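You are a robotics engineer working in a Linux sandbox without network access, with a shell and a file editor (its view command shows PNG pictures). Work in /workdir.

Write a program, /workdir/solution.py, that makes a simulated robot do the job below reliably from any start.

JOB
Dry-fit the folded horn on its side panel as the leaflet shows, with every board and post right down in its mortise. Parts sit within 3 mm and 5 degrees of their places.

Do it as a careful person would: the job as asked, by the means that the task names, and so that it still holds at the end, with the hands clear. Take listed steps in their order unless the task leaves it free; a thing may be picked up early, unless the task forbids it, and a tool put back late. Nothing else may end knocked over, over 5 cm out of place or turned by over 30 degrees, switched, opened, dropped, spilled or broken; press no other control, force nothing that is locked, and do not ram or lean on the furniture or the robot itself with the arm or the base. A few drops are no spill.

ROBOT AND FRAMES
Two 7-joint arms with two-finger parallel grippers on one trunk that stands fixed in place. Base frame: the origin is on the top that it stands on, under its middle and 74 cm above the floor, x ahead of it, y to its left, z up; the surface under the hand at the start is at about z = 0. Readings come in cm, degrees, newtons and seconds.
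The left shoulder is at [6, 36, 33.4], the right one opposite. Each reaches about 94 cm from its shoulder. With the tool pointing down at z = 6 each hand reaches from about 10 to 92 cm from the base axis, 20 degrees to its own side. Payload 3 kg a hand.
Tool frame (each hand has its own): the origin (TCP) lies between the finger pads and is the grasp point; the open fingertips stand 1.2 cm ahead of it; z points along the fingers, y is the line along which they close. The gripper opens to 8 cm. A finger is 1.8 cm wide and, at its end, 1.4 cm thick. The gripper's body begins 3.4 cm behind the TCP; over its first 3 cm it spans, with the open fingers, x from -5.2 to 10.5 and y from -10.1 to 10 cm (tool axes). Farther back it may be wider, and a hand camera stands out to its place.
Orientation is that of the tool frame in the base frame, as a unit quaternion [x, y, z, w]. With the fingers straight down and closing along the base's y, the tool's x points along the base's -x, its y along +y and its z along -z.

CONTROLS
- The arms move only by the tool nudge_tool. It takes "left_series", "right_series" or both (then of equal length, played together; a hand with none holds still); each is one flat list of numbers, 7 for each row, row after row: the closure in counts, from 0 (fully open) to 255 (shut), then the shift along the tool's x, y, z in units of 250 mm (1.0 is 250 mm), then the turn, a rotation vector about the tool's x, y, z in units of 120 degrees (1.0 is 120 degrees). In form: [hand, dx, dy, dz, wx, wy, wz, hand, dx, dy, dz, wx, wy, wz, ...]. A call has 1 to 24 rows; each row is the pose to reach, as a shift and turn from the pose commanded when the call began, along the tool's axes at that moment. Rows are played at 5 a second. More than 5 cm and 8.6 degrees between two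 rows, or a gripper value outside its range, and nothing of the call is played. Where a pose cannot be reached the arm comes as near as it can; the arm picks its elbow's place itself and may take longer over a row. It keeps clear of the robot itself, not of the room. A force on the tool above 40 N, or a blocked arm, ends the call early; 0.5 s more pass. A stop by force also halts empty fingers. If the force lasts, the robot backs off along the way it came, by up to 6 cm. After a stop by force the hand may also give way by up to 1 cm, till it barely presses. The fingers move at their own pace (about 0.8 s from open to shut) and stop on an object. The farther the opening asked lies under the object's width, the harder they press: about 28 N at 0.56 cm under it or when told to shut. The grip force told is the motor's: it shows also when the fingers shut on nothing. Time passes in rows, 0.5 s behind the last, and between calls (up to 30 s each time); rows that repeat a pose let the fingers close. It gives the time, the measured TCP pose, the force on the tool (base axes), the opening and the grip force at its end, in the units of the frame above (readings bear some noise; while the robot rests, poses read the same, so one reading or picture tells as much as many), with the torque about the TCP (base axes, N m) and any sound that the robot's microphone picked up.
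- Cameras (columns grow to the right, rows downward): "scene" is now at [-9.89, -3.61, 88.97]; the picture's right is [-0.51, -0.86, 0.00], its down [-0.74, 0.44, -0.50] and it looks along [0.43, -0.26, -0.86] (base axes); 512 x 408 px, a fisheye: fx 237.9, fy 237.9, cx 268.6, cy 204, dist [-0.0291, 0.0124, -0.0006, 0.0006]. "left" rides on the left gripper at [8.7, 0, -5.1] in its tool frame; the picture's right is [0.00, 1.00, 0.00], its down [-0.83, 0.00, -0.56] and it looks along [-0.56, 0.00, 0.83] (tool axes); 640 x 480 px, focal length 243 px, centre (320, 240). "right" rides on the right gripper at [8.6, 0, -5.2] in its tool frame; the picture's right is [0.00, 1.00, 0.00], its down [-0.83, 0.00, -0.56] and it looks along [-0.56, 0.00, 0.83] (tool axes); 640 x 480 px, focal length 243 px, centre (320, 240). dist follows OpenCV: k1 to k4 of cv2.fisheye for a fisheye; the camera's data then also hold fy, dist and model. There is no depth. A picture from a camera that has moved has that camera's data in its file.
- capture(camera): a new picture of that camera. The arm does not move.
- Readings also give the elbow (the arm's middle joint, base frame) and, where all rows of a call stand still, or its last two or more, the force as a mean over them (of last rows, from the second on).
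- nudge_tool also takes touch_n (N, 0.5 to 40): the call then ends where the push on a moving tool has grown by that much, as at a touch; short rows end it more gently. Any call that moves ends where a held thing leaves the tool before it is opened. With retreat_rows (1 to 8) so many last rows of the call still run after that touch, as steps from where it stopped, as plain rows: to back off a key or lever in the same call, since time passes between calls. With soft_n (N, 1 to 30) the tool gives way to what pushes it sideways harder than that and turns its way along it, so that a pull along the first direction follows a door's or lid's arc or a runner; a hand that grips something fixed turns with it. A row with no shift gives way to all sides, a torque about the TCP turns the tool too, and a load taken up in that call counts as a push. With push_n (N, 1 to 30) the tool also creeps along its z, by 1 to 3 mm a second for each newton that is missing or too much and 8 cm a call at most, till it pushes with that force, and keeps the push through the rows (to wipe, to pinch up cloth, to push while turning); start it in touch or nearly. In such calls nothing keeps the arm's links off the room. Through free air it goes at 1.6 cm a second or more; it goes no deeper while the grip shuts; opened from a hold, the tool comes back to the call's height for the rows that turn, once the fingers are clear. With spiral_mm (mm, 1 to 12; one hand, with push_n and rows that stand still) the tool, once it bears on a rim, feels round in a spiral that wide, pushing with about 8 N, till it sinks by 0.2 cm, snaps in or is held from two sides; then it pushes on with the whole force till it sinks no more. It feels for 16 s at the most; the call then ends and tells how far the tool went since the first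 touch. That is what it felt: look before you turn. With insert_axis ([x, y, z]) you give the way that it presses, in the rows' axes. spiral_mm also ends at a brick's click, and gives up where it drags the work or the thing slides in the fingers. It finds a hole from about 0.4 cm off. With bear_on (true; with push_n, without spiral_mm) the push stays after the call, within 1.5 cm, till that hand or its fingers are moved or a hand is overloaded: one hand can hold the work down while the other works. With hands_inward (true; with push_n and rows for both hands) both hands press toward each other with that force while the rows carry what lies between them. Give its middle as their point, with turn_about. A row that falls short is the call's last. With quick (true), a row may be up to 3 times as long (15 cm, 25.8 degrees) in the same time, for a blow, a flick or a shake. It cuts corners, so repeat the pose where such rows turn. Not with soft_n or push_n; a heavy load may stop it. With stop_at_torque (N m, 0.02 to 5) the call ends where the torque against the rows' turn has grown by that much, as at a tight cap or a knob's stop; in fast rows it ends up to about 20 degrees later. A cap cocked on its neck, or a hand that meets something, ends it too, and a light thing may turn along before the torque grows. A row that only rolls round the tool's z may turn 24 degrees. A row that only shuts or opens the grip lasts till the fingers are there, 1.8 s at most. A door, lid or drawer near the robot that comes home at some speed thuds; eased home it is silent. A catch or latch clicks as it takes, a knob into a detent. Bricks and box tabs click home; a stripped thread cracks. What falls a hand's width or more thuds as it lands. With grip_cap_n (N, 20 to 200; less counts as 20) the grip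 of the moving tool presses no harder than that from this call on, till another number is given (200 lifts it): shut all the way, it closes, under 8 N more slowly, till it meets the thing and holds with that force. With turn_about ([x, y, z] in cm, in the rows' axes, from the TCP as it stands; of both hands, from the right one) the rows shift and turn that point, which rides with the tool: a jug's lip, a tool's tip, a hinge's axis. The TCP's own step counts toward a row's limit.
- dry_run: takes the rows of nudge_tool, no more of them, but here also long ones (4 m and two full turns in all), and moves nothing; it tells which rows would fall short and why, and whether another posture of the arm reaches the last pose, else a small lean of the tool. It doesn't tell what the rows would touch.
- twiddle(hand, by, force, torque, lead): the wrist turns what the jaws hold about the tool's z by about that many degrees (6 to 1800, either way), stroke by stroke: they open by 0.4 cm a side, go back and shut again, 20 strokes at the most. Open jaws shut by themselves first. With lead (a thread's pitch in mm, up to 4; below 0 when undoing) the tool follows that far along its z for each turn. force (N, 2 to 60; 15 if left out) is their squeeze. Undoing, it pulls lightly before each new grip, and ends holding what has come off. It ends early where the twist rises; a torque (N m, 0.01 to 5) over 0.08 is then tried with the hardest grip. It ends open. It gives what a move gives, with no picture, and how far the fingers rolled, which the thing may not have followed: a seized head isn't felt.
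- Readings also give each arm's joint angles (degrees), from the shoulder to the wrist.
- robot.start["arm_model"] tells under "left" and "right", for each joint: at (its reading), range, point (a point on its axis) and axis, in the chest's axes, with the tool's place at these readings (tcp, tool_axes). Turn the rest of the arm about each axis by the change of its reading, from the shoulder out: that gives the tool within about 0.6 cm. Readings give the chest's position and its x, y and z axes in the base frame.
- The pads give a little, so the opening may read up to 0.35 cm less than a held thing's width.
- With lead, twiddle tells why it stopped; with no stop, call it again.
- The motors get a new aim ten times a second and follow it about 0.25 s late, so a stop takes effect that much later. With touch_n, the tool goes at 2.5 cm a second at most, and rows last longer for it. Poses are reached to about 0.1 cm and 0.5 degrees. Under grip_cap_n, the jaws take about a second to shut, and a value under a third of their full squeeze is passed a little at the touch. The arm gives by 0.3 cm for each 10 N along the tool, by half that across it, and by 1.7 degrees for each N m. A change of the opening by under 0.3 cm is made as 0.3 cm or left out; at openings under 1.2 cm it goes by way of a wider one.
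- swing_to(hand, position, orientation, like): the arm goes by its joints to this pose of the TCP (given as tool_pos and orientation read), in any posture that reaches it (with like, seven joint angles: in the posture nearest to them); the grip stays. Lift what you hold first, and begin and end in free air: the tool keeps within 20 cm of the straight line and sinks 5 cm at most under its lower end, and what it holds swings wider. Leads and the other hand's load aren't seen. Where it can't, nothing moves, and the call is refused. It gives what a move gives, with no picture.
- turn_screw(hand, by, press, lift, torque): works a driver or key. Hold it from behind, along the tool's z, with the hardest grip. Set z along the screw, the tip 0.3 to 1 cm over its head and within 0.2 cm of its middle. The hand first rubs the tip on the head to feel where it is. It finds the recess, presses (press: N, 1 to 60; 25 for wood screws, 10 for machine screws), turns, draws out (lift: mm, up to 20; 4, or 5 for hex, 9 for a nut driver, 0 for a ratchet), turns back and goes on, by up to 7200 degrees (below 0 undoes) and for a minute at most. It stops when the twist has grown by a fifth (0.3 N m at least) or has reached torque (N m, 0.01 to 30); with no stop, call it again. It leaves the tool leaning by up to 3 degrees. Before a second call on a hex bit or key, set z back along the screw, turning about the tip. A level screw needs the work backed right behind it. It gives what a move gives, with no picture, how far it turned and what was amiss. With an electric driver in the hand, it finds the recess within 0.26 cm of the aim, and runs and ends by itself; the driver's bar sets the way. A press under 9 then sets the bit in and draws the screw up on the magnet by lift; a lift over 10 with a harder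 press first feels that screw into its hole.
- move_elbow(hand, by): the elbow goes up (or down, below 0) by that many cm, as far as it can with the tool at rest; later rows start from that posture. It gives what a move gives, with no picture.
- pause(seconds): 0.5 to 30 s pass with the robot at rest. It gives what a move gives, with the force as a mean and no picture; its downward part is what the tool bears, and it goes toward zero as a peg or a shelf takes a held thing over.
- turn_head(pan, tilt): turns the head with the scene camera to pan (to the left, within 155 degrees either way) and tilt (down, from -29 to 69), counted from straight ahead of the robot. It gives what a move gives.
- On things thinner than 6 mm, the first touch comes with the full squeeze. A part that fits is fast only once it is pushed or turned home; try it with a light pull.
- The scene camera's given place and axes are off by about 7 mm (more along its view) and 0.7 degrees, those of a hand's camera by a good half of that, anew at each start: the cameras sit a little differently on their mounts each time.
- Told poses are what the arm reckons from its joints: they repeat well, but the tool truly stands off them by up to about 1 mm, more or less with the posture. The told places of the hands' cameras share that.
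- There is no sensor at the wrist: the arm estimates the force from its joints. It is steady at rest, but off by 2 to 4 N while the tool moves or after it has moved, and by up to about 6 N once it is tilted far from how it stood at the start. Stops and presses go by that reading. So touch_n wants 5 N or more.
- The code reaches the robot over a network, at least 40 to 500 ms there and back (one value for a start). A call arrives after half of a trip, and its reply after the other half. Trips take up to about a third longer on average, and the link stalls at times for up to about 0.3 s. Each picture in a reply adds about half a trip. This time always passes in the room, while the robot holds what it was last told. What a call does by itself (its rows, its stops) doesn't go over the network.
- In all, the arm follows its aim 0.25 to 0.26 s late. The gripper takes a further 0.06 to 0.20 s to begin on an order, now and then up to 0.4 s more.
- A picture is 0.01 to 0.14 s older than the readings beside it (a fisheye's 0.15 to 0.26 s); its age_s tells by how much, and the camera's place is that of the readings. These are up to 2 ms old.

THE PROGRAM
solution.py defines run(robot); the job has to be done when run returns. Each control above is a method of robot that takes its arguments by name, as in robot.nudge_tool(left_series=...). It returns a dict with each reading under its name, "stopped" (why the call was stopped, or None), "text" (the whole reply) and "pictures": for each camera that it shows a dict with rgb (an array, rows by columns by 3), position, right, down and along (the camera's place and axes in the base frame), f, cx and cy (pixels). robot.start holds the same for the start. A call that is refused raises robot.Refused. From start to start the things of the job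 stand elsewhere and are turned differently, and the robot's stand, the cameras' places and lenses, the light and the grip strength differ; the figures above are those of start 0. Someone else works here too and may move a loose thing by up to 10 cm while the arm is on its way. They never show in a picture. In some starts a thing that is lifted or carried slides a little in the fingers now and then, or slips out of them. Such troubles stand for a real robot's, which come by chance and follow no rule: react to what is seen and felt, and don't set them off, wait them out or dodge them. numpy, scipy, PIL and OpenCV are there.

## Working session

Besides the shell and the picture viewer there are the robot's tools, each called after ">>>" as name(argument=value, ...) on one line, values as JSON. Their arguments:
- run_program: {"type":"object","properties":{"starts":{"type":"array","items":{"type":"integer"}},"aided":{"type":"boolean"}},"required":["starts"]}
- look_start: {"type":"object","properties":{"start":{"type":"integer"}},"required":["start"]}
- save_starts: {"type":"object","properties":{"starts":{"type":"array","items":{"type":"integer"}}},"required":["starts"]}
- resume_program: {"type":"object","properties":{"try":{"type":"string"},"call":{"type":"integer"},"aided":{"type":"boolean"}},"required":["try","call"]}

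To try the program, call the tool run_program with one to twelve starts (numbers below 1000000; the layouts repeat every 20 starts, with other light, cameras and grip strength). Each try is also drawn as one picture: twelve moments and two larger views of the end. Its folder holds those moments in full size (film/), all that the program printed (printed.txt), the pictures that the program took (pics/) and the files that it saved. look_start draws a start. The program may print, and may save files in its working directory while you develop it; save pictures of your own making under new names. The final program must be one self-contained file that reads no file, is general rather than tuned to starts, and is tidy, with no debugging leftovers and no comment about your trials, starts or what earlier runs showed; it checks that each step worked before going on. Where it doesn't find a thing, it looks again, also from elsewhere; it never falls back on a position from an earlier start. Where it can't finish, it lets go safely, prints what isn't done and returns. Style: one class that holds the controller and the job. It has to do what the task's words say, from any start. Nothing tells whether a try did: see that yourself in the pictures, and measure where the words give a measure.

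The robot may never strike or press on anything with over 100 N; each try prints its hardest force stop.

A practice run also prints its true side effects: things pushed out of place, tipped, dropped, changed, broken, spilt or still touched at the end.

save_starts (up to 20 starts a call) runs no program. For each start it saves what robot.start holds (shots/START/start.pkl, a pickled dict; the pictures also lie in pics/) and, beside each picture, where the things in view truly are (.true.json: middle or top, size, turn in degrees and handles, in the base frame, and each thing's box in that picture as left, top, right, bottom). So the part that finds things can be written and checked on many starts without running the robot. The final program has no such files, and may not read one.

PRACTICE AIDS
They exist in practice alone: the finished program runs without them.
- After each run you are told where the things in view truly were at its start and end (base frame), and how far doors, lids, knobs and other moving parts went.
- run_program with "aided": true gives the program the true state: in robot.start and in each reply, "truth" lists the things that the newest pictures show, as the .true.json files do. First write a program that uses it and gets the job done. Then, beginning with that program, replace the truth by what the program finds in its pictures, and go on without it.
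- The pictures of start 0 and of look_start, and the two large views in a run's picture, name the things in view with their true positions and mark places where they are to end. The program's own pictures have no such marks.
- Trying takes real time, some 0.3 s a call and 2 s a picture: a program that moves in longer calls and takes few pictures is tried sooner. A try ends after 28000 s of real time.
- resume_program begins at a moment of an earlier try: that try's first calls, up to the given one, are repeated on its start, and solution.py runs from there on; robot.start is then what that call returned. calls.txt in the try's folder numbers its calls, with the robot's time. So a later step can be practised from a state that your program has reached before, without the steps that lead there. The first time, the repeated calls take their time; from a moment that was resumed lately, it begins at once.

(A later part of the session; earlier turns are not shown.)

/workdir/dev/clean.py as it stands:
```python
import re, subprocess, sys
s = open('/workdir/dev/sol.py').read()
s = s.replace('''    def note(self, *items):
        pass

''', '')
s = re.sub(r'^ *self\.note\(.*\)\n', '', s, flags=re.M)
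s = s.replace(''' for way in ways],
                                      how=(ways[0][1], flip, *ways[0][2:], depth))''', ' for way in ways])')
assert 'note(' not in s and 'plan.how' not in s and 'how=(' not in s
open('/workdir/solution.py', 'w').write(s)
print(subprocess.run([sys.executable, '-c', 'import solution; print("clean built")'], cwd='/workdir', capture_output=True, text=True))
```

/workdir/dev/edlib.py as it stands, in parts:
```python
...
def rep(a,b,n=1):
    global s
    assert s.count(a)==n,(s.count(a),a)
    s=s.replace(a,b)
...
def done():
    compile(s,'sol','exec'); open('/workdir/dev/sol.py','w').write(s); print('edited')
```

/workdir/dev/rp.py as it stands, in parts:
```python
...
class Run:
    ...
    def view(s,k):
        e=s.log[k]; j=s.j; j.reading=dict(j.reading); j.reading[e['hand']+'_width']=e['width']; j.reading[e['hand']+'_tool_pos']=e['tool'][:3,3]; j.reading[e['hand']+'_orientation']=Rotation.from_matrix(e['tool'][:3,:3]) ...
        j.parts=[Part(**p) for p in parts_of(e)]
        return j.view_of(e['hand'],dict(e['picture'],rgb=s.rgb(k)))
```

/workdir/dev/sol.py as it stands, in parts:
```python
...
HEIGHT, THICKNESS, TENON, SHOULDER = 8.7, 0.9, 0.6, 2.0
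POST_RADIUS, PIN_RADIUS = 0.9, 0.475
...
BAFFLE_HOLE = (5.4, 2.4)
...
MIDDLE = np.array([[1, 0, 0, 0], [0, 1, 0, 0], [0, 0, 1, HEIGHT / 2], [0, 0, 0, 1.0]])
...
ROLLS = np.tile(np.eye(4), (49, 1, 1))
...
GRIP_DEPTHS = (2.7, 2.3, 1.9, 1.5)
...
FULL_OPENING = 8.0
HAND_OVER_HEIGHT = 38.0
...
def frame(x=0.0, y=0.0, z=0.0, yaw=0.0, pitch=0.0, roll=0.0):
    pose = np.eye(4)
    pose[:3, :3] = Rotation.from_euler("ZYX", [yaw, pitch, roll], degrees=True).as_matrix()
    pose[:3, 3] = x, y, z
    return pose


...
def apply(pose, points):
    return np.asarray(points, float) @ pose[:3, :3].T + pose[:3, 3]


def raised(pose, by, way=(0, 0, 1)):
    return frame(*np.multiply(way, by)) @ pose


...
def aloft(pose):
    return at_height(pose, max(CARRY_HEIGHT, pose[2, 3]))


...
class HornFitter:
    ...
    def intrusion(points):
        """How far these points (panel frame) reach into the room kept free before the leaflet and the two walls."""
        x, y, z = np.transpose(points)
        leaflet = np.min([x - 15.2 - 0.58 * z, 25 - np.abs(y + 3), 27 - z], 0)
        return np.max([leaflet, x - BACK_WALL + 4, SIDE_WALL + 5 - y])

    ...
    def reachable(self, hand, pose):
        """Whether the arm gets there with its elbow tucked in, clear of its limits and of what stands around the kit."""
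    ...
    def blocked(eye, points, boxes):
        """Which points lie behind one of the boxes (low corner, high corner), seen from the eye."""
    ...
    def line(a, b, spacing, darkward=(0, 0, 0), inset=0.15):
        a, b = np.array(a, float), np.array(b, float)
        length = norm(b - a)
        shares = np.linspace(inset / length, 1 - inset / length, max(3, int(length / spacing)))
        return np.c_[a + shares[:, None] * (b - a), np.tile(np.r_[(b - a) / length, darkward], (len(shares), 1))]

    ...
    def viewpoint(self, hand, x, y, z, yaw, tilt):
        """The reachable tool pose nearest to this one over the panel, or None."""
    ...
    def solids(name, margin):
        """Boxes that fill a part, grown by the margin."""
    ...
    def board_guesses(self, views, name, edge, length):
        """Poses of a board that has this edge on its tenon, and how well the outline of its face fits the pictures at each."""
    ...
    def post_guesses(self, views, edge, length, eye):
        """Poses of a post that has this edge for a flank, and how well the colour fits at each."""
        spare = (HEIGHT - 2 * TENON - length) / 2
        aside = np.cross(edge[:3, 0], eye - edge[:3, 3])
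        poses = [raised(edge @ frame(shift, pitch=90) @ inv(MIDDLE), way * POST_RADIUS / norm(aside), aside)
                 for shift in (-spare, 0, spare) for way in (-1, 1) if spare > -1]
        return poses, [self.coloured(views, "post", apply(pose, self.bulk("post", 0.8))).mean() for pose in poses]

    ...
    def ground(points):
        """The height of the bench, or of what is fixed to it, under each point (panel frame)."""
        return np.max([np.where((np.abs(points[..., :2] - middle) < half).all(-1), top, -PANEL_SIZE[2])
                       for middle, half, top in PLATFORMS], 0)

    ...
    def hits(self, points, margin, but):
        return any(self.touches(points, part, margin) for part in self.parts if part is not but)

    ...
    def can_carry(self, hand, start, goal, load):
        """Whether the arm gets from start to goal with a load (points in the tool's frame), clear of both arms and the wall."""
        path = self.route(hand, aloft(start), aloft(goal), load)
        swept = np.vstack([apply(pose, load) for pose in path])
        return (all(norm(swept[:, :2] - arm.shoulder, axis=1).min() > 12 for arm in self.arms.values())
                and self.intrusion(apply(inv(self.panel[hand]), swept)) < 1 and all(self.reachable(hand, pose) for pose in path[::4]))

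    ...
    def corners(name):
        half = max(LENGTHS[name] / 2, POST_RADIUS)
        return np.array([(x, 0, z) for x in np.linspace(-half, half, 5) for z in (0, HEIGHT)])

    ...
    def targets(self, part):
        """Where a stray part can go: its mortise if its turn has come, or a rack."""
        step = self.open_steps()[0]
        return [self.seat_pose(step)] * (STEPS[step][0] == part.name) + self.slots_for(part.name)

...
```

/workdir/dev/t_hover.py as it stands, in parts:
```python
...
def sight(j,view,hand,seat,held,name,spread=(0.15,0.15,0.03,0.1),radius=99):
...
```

```bash
cd /workdir/dev; sed -n 1460,1760p sol.py; cat wrap.py
```

```text
        if self.hover(hand, [above], step=0.5, rest=2, touch_n=10):
            self.move(hand, [raised(tool, pinch.depth + 0.3, up)])
            self.move(hand, [raised(tool, -0.35, up)], step=0.2, rest=2, touch_n=8)
        short = (self.tool(hand) - tool)[:3, 3] @ up
        if short < 0.45:
            self.move(hand, [self.tool(hand)])
            self.grip(hand, 0.0)
        self.note("pinched", short, self.width(hand))
        if short >= 0.45 or not self.holds(hand, pinch.width):
            self.withdraw(hand, pinch.opening)
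            raise Astray
        along = (inv(self.tool(hand)) @ self.panel[hand] @ pose @ pinch.grasp)[0, 3]
        held = frame(along, 0, max(short, 0)) @ inv(pinch.grasp)
        self.load = SimpleNamespace(part=part, hand=hand, pose=held)
        self.move(hand, [raised(self.aim[hand], 8)], step=0.6)
        if self.holds(hand, pinch.width):
            self.swing_over(self.panel[hand] @ pinch.air @ inv(held))
        part.pose = self.held_pose()
        if not self.holds(hand, pinch.width):
            self.load = None
            raise Astray

    def swing_over(self, goal):
        """Carry the pinched part high enough for its far end to sag."""
        load = self.load
        self.travel(load.hand, goal, CARRY_HEIGHT + LENGTHS[load.part.name] / 2, apply(load.pose, self.corners(load.part.name)), 3.0)

    def sight_pinched(self, plan):
        """Bring the other hand over the pinched part and see how far it sags about the pads; tell whether it was seen."""
        load, hand = self.load, plan.hand
        name, giver = load.part.name, self.held_pose() @ inv(load.pose)
        self.opening[hand], self.parked[hand] = self.girth(name) + 2, False
        self.travel(hand, self.panel[hand] @ load.part.pose @ raised(plan.grasp, 10))
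        view, steps = self.look(hand), int(LENGTHS[name] ** 2 / 45)

        def shifted(p):
            return frame(*p[:3], 0, p[3]) @ load.pose

        fits = [self.fit([view], lambda p: [inv(giver @ shifted(p)) @ view.eye], functools.partial(self.part_edges, name),
                         (0.15, 0.15, 0.15, 1 + steps), (8, 5, 3, 2), np.array([0, 0, 0, 3.0 * step]), 1.2) for step in range(-steps, steps + 1)]
        change, share = max(fits, key=lambda fit: fit[1] - 0.002 * abs(fit[0][3]))
        self.note("in air", change, share)
        load.pose = shifted(change)
        load.part.pose = self.held_pose()
        return share > 0.3

    def take_over(self, part, pinch, plan):
        """Grip the part that the other hand holds up, and take that hand away; tell whether that worked."""
        hand, giver = plan.hand, pinch.hand
        plan.openings[0] = self.opening[hand]
        if not (self.travel(hand, self.panel[hand] @ part.pose @ raised(plan.grasp, 10)) and self.close_in(part, plan)):
            return False
        self.withdraw(giver, pinch.opening, -self.tool(giver)[:3, 2])
        self.move(giver, [raised(self.aim[giver], 12, (0, np.sign(self.arms[giver].shoulder[1]), 0))])
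        self.park(giver)
        self.take_up(part, plan)
        return True

    def lay_down(self, part, pinch):
        hand = pinch.hand
        tool = self.panel[hand] @ pinch.lying @ pinch.grasp
        self.swing_over(raised(tool, 8 + LENGTHS[part.name] / 2))
        self.move(hand, [raised(tool, 1.5)], step=0.5, touch_n=10)
        self.move(hand, [tool], step=0.2, touch_n=8)
        self.withdraw(hand, pinch.opening)

    def tippings(self, part):
        """Ways to straddle the top of a leaning board and tip it up about its foot."""
        x, y, z, yaw, pitch, roll = numbers(part.pose)
        if part.name == "post" or not 4.5 < roll < 50:
            return
        opening = (THICKNESS + 1.2 * np.sin(np.radians(roll))) / np.cos(np.radians(roll)) + 0.9
        upright, reach = frame(x, y, z - THICKNESS / 2 * np.sin(np.radians(roll)), yaw, pitch), LENGTHS[part.name] / 2 - 0.5
        for offset, turn in itertools.product(sorted(np.linspace(-reach, reach, 15), key=abs), (0, 180)):
            grasp, how = self.grasp_pose(turn, offset, 0, TENON * (abs(offset) > reach - 1.5)), ("tip", round(abs(offset) / 3))
            point = grasp[:3, 3] - (0, 0, 0.5)
            tools = [frame(*apply(frame(x, y, z, yaw, pitch, roll * share), point) - apply(upright, point)) @ upright @ grasp
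                     for share in (1, 0.67, 0.33)] + [upright @ grasp]
            if self.untried(part, how) and all(self.gripper_fits(part, tool, opening) for tool in tools):
                for hand in sorted(HANDS, key=self.parked.get):
                    if all(self.reachable(hand, self.panel[hand] @ tool) for tool in (tools[0], tools[-1], raised(tools[0], 10))):
                        yield how, functools.partial(self.tip_up, part, upright, hand, [self.panel[hand] @ tool for tool in tools], opening)

    def tip_up(self, part, upright, hand, tools, opening):
        self.engage(hand)
        self.opening[hand] = opening
        if (self.travel(hand, raised(tools[0], 3), CARRY_HEIGHT) and self.move(hand, tools[:1], step=0.4, touch_n=10)
                and self.move(hand, tools[1:] + [raised(tools[-1], -0.5)], step=0.25, rest=3, touch_n=12)):
            self.grip(hand, 0.0)
            self.move(hand, [raised(tools[-1], -0.75)], step=0.1, rest=2, touch_n=8)
        self.withdraw(hand, opening)
        part.pose = upright

    def drags(self, part):
        """Ways to draw a lying board with the fingertips to where it can be pinched."""
        if part.name == "post" or lean(part.pose) < 50 or part.pose[2, 1] < 0.5 or not self.free_above(part, part.pose):
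            return
        middle, bulk = part.pose @ MIDDLE, self.bulk(part.name, 0.45)
        points, yaw = apply(part.pose, bulk), numbers(middle)[3]
        rim = points[np.isin(bulk[:, 2], (0.45, HEIGHT - 0.45))]

        def flat(shift):
            height = self.ground(points + shift).max() + THICKNESS / 2
            return frame(*(middle[:3, 3] + shift)[:2], height, yaw, 0, 90) @ inv(MIDDLE)

        for distance, bearing in itertools.product((2, 4, 6, 8, 11, 14, 18), range(0, 360, 45)):
            way = frame(yaw=bearing)[:3, 0]
            steps, lead = [way * step for step in range(1, distance + 1)], rim[(rim - middle[:3, 3]) @ way > 0]
            hows = [("drag", bearing, trailing) for trailing in (True, False) if self.untried(part, ("drag", bearing, trailing))]
            if (hows and not any(self.hits(points + step + (0, 0, 0.5), 0.1, part) or self.intrusion(points + step) > max(1, self.intrusion(points))
                                 or (self.ground(lead + step) > np.maximum(lead[:, 2] + 0.3, self.ground(lead))).any() for step in steps)
                    and all(next(self.passes(part, flat(way * (distance + miss))), None) for miss in (0.4, -0.6))):
                for how in hows:
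                    for hand, tool in self.presses(part, (part.pose, flat(steps[-1] / 2), flat(steps[-1])), way * how[2]):
                        yield how, functools.partial(self.drag, hand, tool, self.panel[hand][:3, :3] @ steps[-1])

    def presses(self, part, poses, way):
        """Hands and poses whose fingertips can follow a lying board through these poses.

        They bear on its middle or, if a way is given, as far behind as it is backed, so that its front edge doesn't catch.
        """
        middle, reach = part.pose @ MIDDLE, LENGTHS[part.name] / 2 - SHOULDER
        spots = np.array([(x, THICKNESS / 2, z) for x in np.linspace(-reach, reach, 5) for z in np.arange(-3.2, 3.3, 0.4)])
        floors = self.ground(apply(middle, spots) - 0.3 * way)
        costs = norm(spots, axis=1) + 1.5 * spots @ middle[:3, :3].T @ way + 20 * way.any() * (floors < floors.max() - 0.35)
        for spot, tilt, turn in itertools.product(spots[costs.argsort()[:30]], (0, 15), range(0, 360, 45)):
            tools = [frame(*apply(pose @ MIDDLE, spot), turn, tilt) @ frame(z=1.5) @ DOWN for pose in poses]
            for hand in sorted(HANDS, key=self.parked.get) if all(self.gripper_fits(part, tool, 0.0) for tool in tools) else ():
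                if all(self.reachable(hand, self.panel[hand] @ tool) for tool in tools + [raised(tools[0], 15)]):
                    yield hand, self.panel[hand] @ tools[0]

    def drag(self, hand, start, shift):
        self.engage(hand)
        self.opening[hand] = 0.0
        if self.travel(hand, raised(start, 9), CARRY_HEIGHT) and self.move(hand, [raised(start, 1.0)], step=0.5, rest=2, touch_n=10):
            for _ in range(2):
                self.move(hand, [raised(start, -2.5)], step=0.16, touch_n=7)
            self.move(hand, [raised(self.tool(hand), -0.3)])
            self.move(hand, [frame(*shift) @ self.aim[hand]], step=1.2)
        self.withdraw(hand, 0.0)

    def removals(self, part):
        """Ways to lift a lying post by its shoulders, out of a tight spot, and to lay it where it can be passed on."""
        if part.name != "post" or lean(part.pose) < 50 or not self.free_above(part, part.pose):
            return
        spots = sorted(itertools.product((-17, -5, 3), range(-32, 33, 4)), key=lambda spot: norm(spot - (part.pose @ MIDDLE)[:2, 3]))
        places = [frame(*spot, self.ground(np.array(spot)) + POST_RADIUS, 90, 0, 90) @ inv(MIDDLE) for spot in spots]

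        @functools.cache
        def open_place(index):
            rolled = [places[index] @ frame(aside) for aside in (-1.5, 1.5)]
            points = np.vstack([apply(pose, self.bulk("post")) for pose in rolled])
            return np.ptp(self.ground(points)) == 0 and all(next(self.passes(part, pose), None) for pose in rolled)

        for aside, roll, turn, hand in itertools.product((0, 0.35, -0.35), (0, 15, -15, 30, -30), (0, 180), HANDS):
            grasp = frame(yaw=roll) @ frame(aside, PIN_RADIUS, HEIGHT / 2, roll=-90) @ frame(z=1.2, yaw=turn) @ DOWN
            how = "remove", hand, aside
            tool, load = self.panel[hand] @ part.pose @ grasp, apply(inv(grasp), self.corners("post"))
            if self.untried(part, how) and self.gripper_fits(part, part.pose @ grasp, FULL_OPENING) and self.reachable(hand, tool):
                for index, flip in itertools.product(range(len(places)), (0, 180)):
                    place = turned(places[index], 0, 0, 0, 0, flip)
                    goal = self.panel[hand] @ place @ grasp
                    if (self.gripper_fits(part, place @ grasp, FULL_OPENING) and self.reachable(hand, goal)
                            and open_place(index) and self.can_carry(hand, tool, goal, load)):
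                        pinch = SimpleNamespace(hand=hand, lying=part.pose, grasp=grasp, width=HEIGHT - 2 * TENON, opening=FULL_OPENING,
                                                up=(0, 1, 0), depth=2 * POST_RADIUS, air=raised(place, 12), end=0)
                        yield how, functools.partial(self.remove, part, pinch, place)

    def remove(self, part, pinch, place):
        self.pinch_up(part, pinch)
        part.pose = pinch.lying = place
        self.lay_down(part, pinch)

    def remedy(self, strays):
        """The least tried thing that brings one of the strays nearer to its place: the part, a name for it and the deed."""
        remedies = self.carries, self.passes, self.tippings, self.drags, self.removals
        for self.patience, ways, part in itertools.product((1, 2, 3), remedies, strays):
            for how, deed in ways(part):
                return part, how, deed
        return None

    def clearing(self, strays, standing, slots_for):
        """The moves of the first few of these parts to slots, after which a stray can be handled; none if they don't help."""
        places, moves, helps = [(part.pose, part.seat) for part in standing], [], False
        for part in standing:
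            plan = next((plan for slot in slots_for(part) for plan in self.plans(part, part.pose, slot)), None)
            if plan:
                moves.append((part, plan))
                part.pose, part.seat = plan.seat, None
                helps = bool(self.remedy(strays))
            if helps or part.seat is not None:
                break
        for part, place in zip(standing, places):
            part.pose, part.seat = place
        return moves * helps

    def make_room(self, strays):
        """Move standing parts that keep the hands from a stray: those beside it in the racks, the last fitted ones, or both."""
        around = KDTree(np.vstack([apply(stray.pose, self.corners(stray.name))[:, :2] for stray in strays]))

        def distance(part, pose):
            return around.query(apply(pose, self.corners(part.name))[:, :2])[0].min()

        def far_slots(part):
            return [slot for slot in sorted(self.slots_for(part.name), key=lambda slot: -min(distance(part, slot), 9))
                    if part.seat is not None or distance(part, slot) > distance(part, part.pose) + 3]

        racked = [part for part in self.parts if part.seat is None and not part.stray and distance(part, part.pose) < 13]
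        racked.sort(key=lambda part: distance(part, part.pose))
        seated = sorted((part for part in self.parts if part.seat is not None), key=lambda part: -part.seat)
        moves = (self.clearing(strays, racked, far_slots) or self.clearing(strays, seated, lambda part: self.slots_for(part.name))
                 or self.clearing(strays, racked + seated, far_slots))
        for part, plan in moves:
            self.note("MAKE ROOM", part.name)
            self.carry(part, plan)
        return bool(moves)

    # ---------------------------------------------------------------- the job

    def do_step(self):
        """Take the next step's part from its rack to its mortise, if there is a way."""
        step = self.open_steps()[0]
        for part in self.parts:
            if part.name == STEPS[step][0] == "baffle" and not part.stray:
                self.face_baffle(part)
        part, plans = self.itinerary(step) or (None, [])
        for plan in plans:
            self.carry(part, plan)
        return bool(plans)

    def tidy(self):
        """Do one thing that brings a stray part nearer to its place, if there is one."""
        strays = sorted((part for part in self.parts if part.stray), key=lambda part: (part.doubtful, -(part.pose @ MIDDLE)[2, 3]))
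        remedy = self.remedy(strays)
        if not remedy:
            return bool(strays) and self.make_room(strays)
        part, how, deed = remedy
        self.note("REMEDY", part.name, how)
        self.tried.append((how, part.pose))
        deed()
        return True

    def survey(self, stations=STATIONS, x=0.0):
        """Take stock, with a second look if a part has gone out of sight, was hard to make out or seems only a little off."""
        known = len(self.parts)
        self.take_stock(stations[0], x)
        if len(self.parts) < known or any(part.stray and (part.doubtful or lean(part.pose) < 4.5) for part in self.parts):
            self.take_stock(stations[1], x)

    def assemble(self):
        """Go through the steps, and take stock after each mishap and at the end."""
        further_looks = [(STATIONS[::-1], 0.0), (STATIONS, -8.0), (STATIONS, 8.0), (STATIONS[::-1], 0.0)]
        self.survey()
        for _ in range(MOST_MOVES):
            if not self.open_steps():
                return
            try:
                if self.tidy():
                    self.survey()
                elif not (self.missing() and further_looks) and self.do_step():
                    if not self.open_steps():
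                        self.survey()
                elif further_looks:
                    self.survey(*further_looks.pop(0))
                else:
                    break
            except Astray:
                self.note("ASTRAY")
                for hand in HANDS:
                    if not self.parked[hand]:
                        self.move(hand, [aloft(self.aim[hand])], step=1.0, touch_n=12)
                self.survey()
        raise Unfinished("no way was found to go on" + "".join(f", the {name} is not in sight" for name in self.missing()))

    def let_go(self):
        """Set down whatever is still held, and take both hands away."""
        if self.load:
            hand = self.load.hand
            self.move(hand, [at_height(self.aim[hand], 2.0)], step=0.5, touch_n=8)
            self.withdraw(hand, min(FULL_OPENING, self.width(hand) + 2 * FINGER_GAPS[-1]))
        for hand in HANDS:
            self.park(hand)

    def run(self):
        try:
            rough = self.find_panel()
            for hand in sorted(HANDS, key=self.parked.get):
                self.calibrate(hand, rough)
            self.assemble()
            print("All boards and posts are down in their mortises.")
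        except (Unfinished, self.robot.Refused) as trouble:
            print(f"Stopped: {trouble}. Not fitted: {', '.join(STEPS[step][0] for step in self.open_steps())}.")
        self.let_go()


def run(robot):
    HornFitter(robot).run()


import pickle, sys
np.set_printoptions(suppress=True, precision=2, linewidth=200)
DROPS = {}
TRUE = {"spine board": "spine", "deflector board": "deflector", "baffle board": "baffle", "beech brace post": "post"}


class Slippery:
    """Opens the fingers for a moment after so many rows, as a slip would."""
    def __init__(self, robot):
        self.inner, self.left = robot, None

    def __getattr__(self, name):
        return getattr(self.inner, name)

    def nudge_tool(self, **args):
        key = next(k for k in args if k.endswith("_series"))
        rows = np.reshape(args[key], (-1, 7)).astype(float)
        if self.left is None or self.left >= len(rows):
            self.left = self.left and self.left - len(rows)
            return self.inner.nudge_tool(**args)
        k, self.left = self.left, None
        rows = np.vstack([rows, rows[-1:], rows[-1:]])[:min(24, k + 2)]
        rows[k:, 0] = self.wide
        self.inner.nudge_tool(**{key: [int(v) if i % 7 == 0 else float(v) for i, v in enumerate(rows.ravel())]})
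        self.inner.pause(seconds=0.5)
        return dict(self.inner.nudge_tool(**{key: [255, 0, 0, 0, 0, 0, 0] * 4}), stopped="INJECTED DROP")


class Practice(HornFitter):
    def bring(self, seat):
        part = self.load.part
        self.brought += not part.stray
        if DROPS and not part.stray and self.drops < DROPS["most"] and (
                self.brought == self.nth if "nth" in DROPS else self.dice.random() < DROPS.get(part.name, DROPS.get("any", 0))):
            self.drops += 1
            self.robot.left, self.robot.wide = int(self.dice.integers(*DROPS.get('rows', (3, 20)))), round(255 * (1 - (self.girth(part.name) + 0.5) / 8))
            self.note("INJECT", part.name, self.robot.left)
        try:
            return super().bring(seat)
        finally:
            if DROPS:
                self.robot.left = None

    def __init__(self, robot):
        self.log, self.count, self.lines, self.worst = [], 0, [], 0
        self.first = {k: v for k, v in robot.start.items() if k != "pictures"}
        self.dice, self.drops = np.random.default_rng(int(robot.start["pictures"]["left"]["rgb"].sum()) if DROPS else 0), 0
        robot = Slippery(robot) if DROPS else robot
        self.brought, self.nth = 0, int(self.dice.integers(*DROPS.get("nth", (1, 11))))
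        if "STATE" not in globals():
            return super().__init__(robot)
        self.first = STATE["start"]
        fake = dict(position=(0, 0, 0), right=(1, 0, 0), down=(0, 1, 0), along=(0, 0, 1))
        super().__init__(SimpleNamespace(start=dict(STATE["start"], pictures=dict(left=fake, right=fake))))
        self.robot = robot
        self.reading = robot.pause(seconds=0.5)
        self.mount, self.panel = STATE["mount"], STATE["panel"]
        self.parts = [Part(**p) for p in STATE["parts"]]
        self.slots = [SimpleNamespace(name=n, pose=p) for n, p in STATE["slots"]]
        self.aim = {hand: self.tool(hand) for hand in HANDS}
        self.aim[STATE["hand"]] = STATE["aim"]
        self.opening = {hand: self.width(hand) for hand in HANDS}
        self.parked = {hand: hand != STATE["hand"] for hand in HANDS}

    def note(self, *items):
        line = f"[{self.reading['t']:.0f}s #{self.count}] " + " ".join(str(round(float(i), 2) if isinstance(i, (float, np.floating)) else i) for i in items)
        self.lines.append(line.replace("np.float64", ""))

    def play(self, hand, rows, **options):
        t = self.reading["t"]
        done = super().play(hand, rows, **options)
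        if sys._getframe(2).f_code.co_name == "bring" and sys._getframe(1).f_code.co_name == "cruise":
            self.note("carry", len(rows), "rows", self.reading["t"] - t, "s")
        joints = self.reading[hand + "_joint angles"]
        if (hand in self.panel and apply(inv(self.panel[hand]), self.reading[hand + "_elbow"])[1] < -34.5) or "JOINTS" in globals():
            self.note("joints", hand, sys._getframe(2).f_code.co_name, np.array(joints), np.array(self.reading[hand + "_elbow"]))
        if "drag" in (sys._getframe(2).f_code.co_name, sys._getframe(3).f_code.co_name):
            self.note("   dragging", options, numbers(inv(self.panel[hand]) @ self.tool(hand) @ DOWN), np.array(self.reading[hand + "_wrist_force"]), np.array(self.reading[hand + "_moment"]))
        if not done:
            self.note("STOP", hand, sys._getframe(2).f_code.co_name, (self.reading["stopped"] or [l for l in self.reading["text"].split("\n") if "reach" in l][0])[:150])
        if "heard" in self.reading["text"]:
            self.note("SOUND", [l for l in self.reading["text"].split("\n") if "heard" in l])
        return done

    def tuck(self, hand):
        before, aim, t = np.array(self.reading[hand + "_joint angles"]), self.aim[hand], self.reading["t"]
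        super().tuck(hand)
        if self.reading["t"] > t and (abs(before[2]) > 40 or abs(self.reading[hand + "_joint angles"][2]) > 15 or self.reading["stopped"]):
            self.note("tuck", hand, before, np.array(self.reading[hand + "_joint angles"]), twist(inv(aim) @ self.aim[hand]), self.reading["t"] - t, self.reading["stopped"])

    def look(self, hand):
        reply = self.robot.capture(camera=hand)
        picture = reply["pictures"][hand]
        truth = reply.get("truth", [])
        self.count += 1
        self.log.append(dict(hand=hand, picture={k: v for k, v in picture.items() if k != "rgb"}, width=self.width(hand), truth=truth,
                             mount=self.mount[hand], panel=self.panel.get(hand), by=sys._getframe(1).f_code.co_name,
                             parts=[dict(vars(p)) for p in self.parts], slots=[(s.name, s.pose) for s in self.slots], aim=self.aim[hand], tool=self.tool(hand),
                             load=self.load and (self.load.part.name, self.load.pose, getattr(self.load, "seen", None))))
        if self.load and truth and self.load.hand == hand:
            want = self.tool(hand) @ self.load.pose @ frame(z=HEIGHT / 2)
            near = [t for t in truth if TRUE.get(t["name"], t["name"]) == self.load.part.name]
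            if near:
                t = min(near, key=lambda t: norm(t["centre"] - want[:3, 3]))
                self.note("   truth", apply(inv(want), t["centre"]), t["tilt"])
        return self.view_of(hand, picture)

    def check_load(self):
        before = self.load.pose
        pitch = super().check_load()
        change = numbers(inv(before) @ self.load.pose)
        if np.abs(change).max() > 0.01:
            self.note("SLID" if abs(change[2]) > 0.4 else "moved", self.load.part.name, change)
        return pitch


def run(robot):
    job = Practice(robot)
    try:
        go(job) if "STATE" in globals() else job.run()
    except Exception:
        import traceback
        print(traceback.format_exc()[-900:])
    finally:
        open("notes.txt", "w").write("\n".join(job.lines))
        for line in [l for l in job.lines if any(k in l for k in ("reach", "blocked", "INJECT "))][:4]:
            print(line[:100])
        pickle.dump(dict(log=job.log, start=job.first, mount=job.mount, panel=job.panel,
                         parts=[dict(vars(p)) for p in job.parts]), open("log.pkl", "wb"))
```

```bash
cd /workdir/dev; cp sol.py sol_v7e.py; awk 'length>135{print FILENAME":"FNR": "length": "$0}' sol.py | cut -c1-200; cat edlib.py
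```

```text
sol.py:674: 143:             edges = [self.line((*flank, TENON), (*flank, shoulder), 0.2 - 0.1 * fallen) for flank in flanks if norm(eye[:2]) > 2 * POST_RADIUS]
sol.py:686: 143:                 edges += [self.line((way * x, -side, z), (way * x, side, z), 0.06) for x, z in ((step, HEIGHT - 0.02), (end, shoulder - 0.02))]
sol.py:709: 138:                 hidden |= self.blocked(apply(inv(part.pose), view.eye[:3, 3]), apply(inv(part.pose), points), self.solids(part.name, 0.3))
sol.py:757: 139:         """Straight edges over the bench that the views agree on and no known part explains: a frame along each, its length and its eye."""
sol.py:758: 141:         heights = np.array([(z, z + rise) for z in np.arange(-1.0, 11.0, 0.25) for rise in np.arange(-7, 7.1, 0.25) if -1.1 < z + rise < 14])
sol.py:779: 137:         poses = np.vstack([edge @ ROLLS @ frame(shift, way * THICKNESS / 2, -HEIGHT) for shift in (-spare, 0, spare) for way in (-1, 1)])
sol.py:788: 142:         poses = np.array([part.pose @ frame(0, -side * THICKNESS / 2, TENON + lift, roll=side * roll) @ frame(0, side * THICKNESS / 2, -TENON)
sol.py:843: 144:                 poses, scores = self.post_guesses(views, edge, length, eye) if name == "post" else self.board_guesses(views, name, edge, length)
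sol.py:968: 137:             rims = np.array([apply(part.pose @ frame(end * BAFFLE_HOLE[0], np.sign(sight[1]) * THICKNESS / 2, HEIGHT / 2, roll=90), ring)
sol.py:982: 147:         for side, (turn, distance, z) in itertools.product((inward, -inward), ((90, 5, 17), (60, 5, 17), (120, 5, 17), (30, 7, 18), (150, 7, 18))):
sol.py:983: 138:             pose = None if part.opening else self.viewpoint(hand, *apply(part.pose, (0, side * distance, 0))[:2], z, yaw - side * turn, 0)
sol.py:1105: 141:             sight = np.linspace((inv(self.panel[hand]) @ tool @ self.mount[hand])[:3, 3] - (0, 0, 2.7), ends[end][:3, 3] + (0, 0, TENON), 30)
sol.py:1131: 138:             if self.can_carry(hand, *(self.panel[hand] @ pose @ grasp for pose in (source, seat)), apply(inv(grasp), self.corners(name))):
sol.py:1307: 139:             self.note("insert", way * along, across, numbers(inv(seat) @ self.tool(hand) @ load.pose), self.reading[hand + "_wrist_force"])
sol.py:1328: 137:         """Set the held part into the plan's slot or mortise and see that it and its neighbours stand; if it won't go in, put it back."""
sol.py:1396: 145:                 for x, y in itertools.product((16, 11, 21), (10, 0)) if self.reachable(hand, tool) and self.reachable(hand, aloft(tool)) else ():
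sol.py:1397: 144:                     air = frame(self.panel[hand][0, 3] + x, y, HAND_OVER_HEIGHT, 180 * (hand == "right"), 0, 45) @ inv(MIDDLE @ frame(yaw=side))
sol.py:1448: 137:         poses = [self.viewpoint(hand, *apply(frame(x, y, yaw=yaw), (0, aside, 0))[:2], max(z + 10, 13), yaw, 10) for aside in (4, -4, 0)]
sol.py:1499: 145:                          (0.15, 0.15, 0.15, 1 + steps), (8, 5, 3, 2), np.array([0, 0, 0, 3.0 * step]), 1.2) for step in range(-steps, steps + 1)]
sol.py:1541: 140:                         yield how, functools.partial(self.tip_up, part, upright, hand, [self.panel[hand] @ tool for tool in tools], opening)
sol.py:1569: 148:             if (hows and not any(self.hits(points + step + (0, 0, 0.5), 0.1, part) or self.intrusion(points + step) > max(1, self.intrusion(points))
sol.py:1570: 137:                                  or (self.ground(lead + step) > np.maximum(lead[:, 2] + 0.3, self.ground(lead))).any() for step in steps)
sol.py:1624: 136:                         pinch = SimpleNamespace(hand=hand, lying=part.pose, grasp=grasp, width=HEIGHT - 2 * TENON, opening=FULL_OPENING,
s=open('/workdir/dev/sol.py').read()
def rep(a,b,n=1):
    global s
    assert s.count(a)==n,(s.count(a),a)
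    s=s.replace(a,b)
def between(a,b,new):
    global s
    i=s.index(a); k=s.index(b,i)
    s=s[:i]+new+s[k:]
def done():
    compile(s,'sol','exec'); open('/workdir/dev/sol.py','w').write(s); print('edited')
```

```bash
cd /workdir/dev; cat > e.py <<'EOF'
from edlib import *
import edlib
rep('''            edges = [self.line((*flank, TENON), (*flank, shoulder), 0.2 - 0.1 * fallen) for flank in flanks if norm(eye[:2]) > 2 * POST_RADIUS]
''','''            edges = [self.line((*flank, TENON), (*flank, shoulder), 0.2 - 0.1 * fallen)
                     for flank in flanks if norm(eye[:2]) > 2 * POST_RADIUS]
''')
rep('''                edges += [self.line((way * x, -side, z), (way * x, side, z), 0.06) for x, z in ((step, HEIGHT - 0.02), (end, shoulder - 0.02))]
''','''                edges += [self.line((way * x, -side, z), (way * x, side, z), 0.06)
                          for x, z in ((step, HEIGHT - 0.02), (end, shoulder - 0.02))]
''')
rep('''                hidden |= self.blocked(apply(inv(part.pose), view.eye[:3, 3]), apply(inv(part.pose), points), self.solids(part.name, 0.3))
''','''                local = inv(part.pose)
                hidden |= self.blocked(apply(local, view.eye[:3, 3]), apply(local, points), self.solids(part.name, 0.3))
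''')
rep('''        """Straight edges over the bench that the views agree on and no known part explains: a frame along each, its length and its eye."""
        heights = np.array([(z, z + rise) for z in np.arange(-1.0, 11.0, 0.25) for rise in np.arange(-7, 7.1, 0.25) if -1.1 < z + rise < 14])
''','''        """Straight edges that the views agree on and no known part explains: a frame along each, its length and its eye."""
        heights = np.array([(z, z + rise) for z in np.arange(-1.0, 11.0, 0.25) for rise in np.arange(-7, 7.1, 0.25)
                            if -1.1 < z + rise < 14])
''')
rep('''        poses = np.vstack([edge @ ROLLS @ frame(shift, way * THICKNESS / 2, -HEIGHT) for shift in (-spare, 0, spare) for way in (-1, 1)])
''','''        poses = np.vstack([edge @ ROLLS @ frame(shift, way * THICKNESS / 2, -HEIGHT)
                           for shift in (-spare, 0, spare) for way in (-1, 1)])
''')
rep('''        poses = np.array([part.pose @ frame(0, -side * THICKNESS / 2, TENON + lift, roll=side * roll) @ frame(0, side * THICKNESS / 2, -TENON)
''','''        half = THICKNESS / 2
        poses = np.array([part.pose @ frame(0, -side * half, TENON + lift, roll=side * roll) @ frame(0, side * half, -TENON)
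''')
rep('''                poses, scores = self.post_guesses(views, edge, length, eye) if name == "post" else self.board_guesses(views, name, edge, length)
''','''                poses, scores = (self.post_guesses(views, edge, length, eye) if name == "post"
                                 else self.board_guesses(views, name, edge, length))
''')
rep('''            rims = np.array([apply(part.pose @ frame(end * BAFFLE_HOLE[0], np.sign(sight[1]) * THICKNESS / 2, HEIGHT / 2, roll=90), ring)
                             for end in (1, -1)])
''','''            face = np.sign(sight[1]) * THICKNESS / 2
            rims = np.array([apply(part.pose @ frame(end * BAFFLE_HOLE[0], face, HEIGHT / 2, roll=90), ring) for end in (1, -1)])
''')
rep('''        for side, (turn, distance, z) in itertools.product((inward, -inward), ((90, 5, 17), (60, 5, 17), (120, 5, 17), (30, 7, 18), (150, 7, 18))):
            pose = None if part.opening else self.viewpoint(hand, *apply(part.pose, (0, side * distance, 0))[:2], z, yaw - side * turn, 0)
''','''        stations = (90, 5, 17), (60, 5, 17), (120, 5, 17), (30, 7, 18), (150, 7, 18)
        for side, (turn, distance, z) in itertools.product((inward, -inward), stations):
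            if part.opening:
                break
            pose = self.viewpoint(hand, *apply(part.pose, (0, side * distance, 0))[:2], z, yaw - side * turn, 0)
''')
rep('''            sight = np.linspace((inv(self.panel[hand]) @ tool @ self.mount[hand])[:3, 3] - (0, 0, 2.7), ends[end][:3, 3] + (0, 0, TENON), 30)
            blind = name == "post" and self.hits(sight, 0.5, part)
''','''            eye = (inv(self.panel[hand]) @ tool @ self.mount[hand])[:3, 3] - (0, 0, GRIP_DEPTHS[0])
            blind = name == "post" and self.hits(np.linspace(eye, ends[end][:3, 3] + (0, 0, TENON), 30), 0.5, part)
''')
rep('''            if self.can_carry(hand, *(self.panel[hand] @ pose @ grasp for pose in (source, seat)), apply(inv(grasp), self.corners(name))):
''','''            start, goal = (self.panel[hand] @ pose @ grasp for pose in (source, seat))
            if self.can_carry(hand, start, goal, apply(inv(grasp), self.corners(name))):
''')
rep('''        """Set the held part into the plan's slot or mortise and see that it and its neighbours stand; if it won't go in, put it back."""
''','''        """Set the held part into its slot or mortise and see that it and its neighbours stand; if it won't go in, put it back."""
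''')
rep('''                for x, y in itertools.product((16, 11, 21), (10, 0)) if self.reachable(hand, tool) and self.reachable(hand, aloft(tool)) else ():
                    air = frame(self.panel[hand][0, 3] + x, y, HAND_OVER_HEIGHT, 180 * (hand == "right"), 0, 45) @ inv(MIDDLE @ frame(yaw=side))
''','''                if not (self.reachable(hand, tool) and self.reachable(hand, aloft(tool))):
                    continue
                for x, y in itertools.product((16, 11, 21), (10, 0)):
                    middle = frame(self.panel[hand][0, 3] + x, y, HAND_OVER_HEIGHT, 180 * (hand == "right"), 0, 45)
                    air = middle @ inv(MIDDLE @ frame(yaw=side))
''')
rep('''        poses = [self.viewpoint(hand, *apply(frame(x, y, yaw=yaw), (0, aside, 0))[:2], max(z + 10, 13), yaw, 10) for aside in (4, -4, 0)]
''','''        poses = [self.viewpoint(hand, *apply(frame(x, y, yaw=yaw), (0, aside, 0))[:2], max(z + 10, 13), yaw, 10)
                 for aside in (4, -4, 0)]
''')
rep('''                         (0.15, 0.15, 0.15, 1 + steps), (8, 5, 3, 2), np.array([0, 0, 0, 3.0 * step]), 1.2) for step in range(-steps, steps + 1)]
''','''                         (0.15, 0.15, 0.15, 1 + steps), (8, 5, 3, 2), np.array([0, 0, 0, 3.0 * step]), 1.2)
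                for step in range(-steps, steps + 1)]
''')
rep('''                    if all(self.reachable(hand, self.panel[hand] @ tool) for tool in (tools[0], tools[-1], raised(tools[0], 10))):
                        yield how, functools.partial(self.tip_up, part, upright, hand, [self.panel[hand] @ tool for tool in tools], opening)
''','''                    if all(self.reachable(hand, self.panel[hand] @ tool) for tool in (tools[0], tools[-1], raised(tools[0], 10))):
                        path = [self.panel[hand] @ tool for tool in tools]
                        yield how, functools.partial(self.tip_up, part, upright, hand, path, opening)
''')
rep('''        for distance, bearing in itertools.product((2, 4, 6, 8, 11, 14, 18), range(0, 360, 45)):
''','''        def snags(lead, shift):
            return (self.hits(points + shift + (0, 0, 0.5), 0.1, part)
                    or self.intrusion(points + shift) > max(1, self.intrusion(points))
                    or (self.ground(lead + shift) > np.maximum(lead[:, 2] + 0.3, self.ground(lead))).any())

        for distance, bearing in itertools.product((2, 4, 6, 8, 11, 14, 18), range(0, 360, 45)):
''')
rep('''            if (hows and not any(self.hits(points + step + (0, 0, 0.5), 0.1, part) or self.intrusion(points + step) > max(1, self.intrusion(points))
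                                 or (self.ground(lead + step) > np.maximum(lead[:, 2] + 0.3, self.ground(lead))).any() for step in steps)
''','''            if (hows and not any(snags(lead, step) for step in steps)
''')
rep('''                        pinch = SimpleNamespace(hand=hand, lying=part.pose, grasp=grasp, width=HEIGHT - 2 * TENON, opening=FULL_OPENING,
                                                up=(0, 1, 0), depth=2 * POST_RADIUS, air=raised(place, 12), end=0)
''','''                        pinch = SimpleNamespace(hand=hand, lying=part.pose, grasp=grasp, width=HEIGHT - 2 * TENON, end=0,
                                                opening=FULL_OPENING, up=(0, 1, 0), depth=2 * POST_RADIUS, air=raised(place, 12))
''')
rep('''        except (Unfinished, self.robot.Refused) as trouble:
''','''        except Exception as trouble:
''')
done()
EOF
python3 e.py; awk 'length>135{print FNR": "length": "$0}' sol.py | cut -c1-200; python3 clean.py; python3 - <<'EOF'
import ast,re
src=open('/workdir/solution.py').read()
t=ast.parse(src)
# unused locals / names
for f in ast.walk(t):
    if isinstance(f,ast.FunctionDef):
        st={n.id for n in ast.walk(f) if isinstance(n,ast.Name) and isinstance(n.ctx,ast.Store)}|{a.arg for a in f.args.args}
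        ld={n.id for n in ast.walk(f) if isinstance(n,ast.Name) and isinstance(n.ctx,ast.Load)}
        u=st-ld-{'_','self'}
        if u: print(f.name,u)
        if len(re.findall(r'\b'+f.name+r'\b',src))<2: print('unused fn',f.name)
for n in t.body:
    if isinstance(n,ast.Assign):
        for m in ast.walk(n.targets[0]):
            if isinstance(m,ast.Name) and len(re.findall(r'\b'+m.id+r'\b',src))<2: print('unused const',m.id)
for name in ('contextlib','dataclasses','functools','itertools','Counter','SimpleNamespace','cv2','KDTree','least_squares'):
    print(name,len(re.findall(r'\b'+name+r'\b',src)),end='; ')
EOF
```

```text
edited
1318: 139:             self.note("insert", way * along, across, numbers(inv(seat) @ self.tool(hand) @ load.pose), self.reading[hand + "_wrist_force"])
unused fn __init__
contextlib 2; dataclasses 2; functools 12; itertools 20; Counter 3; SimpleNamespace 8; cv2 30; KDTree 3; least_squares 3; 
```

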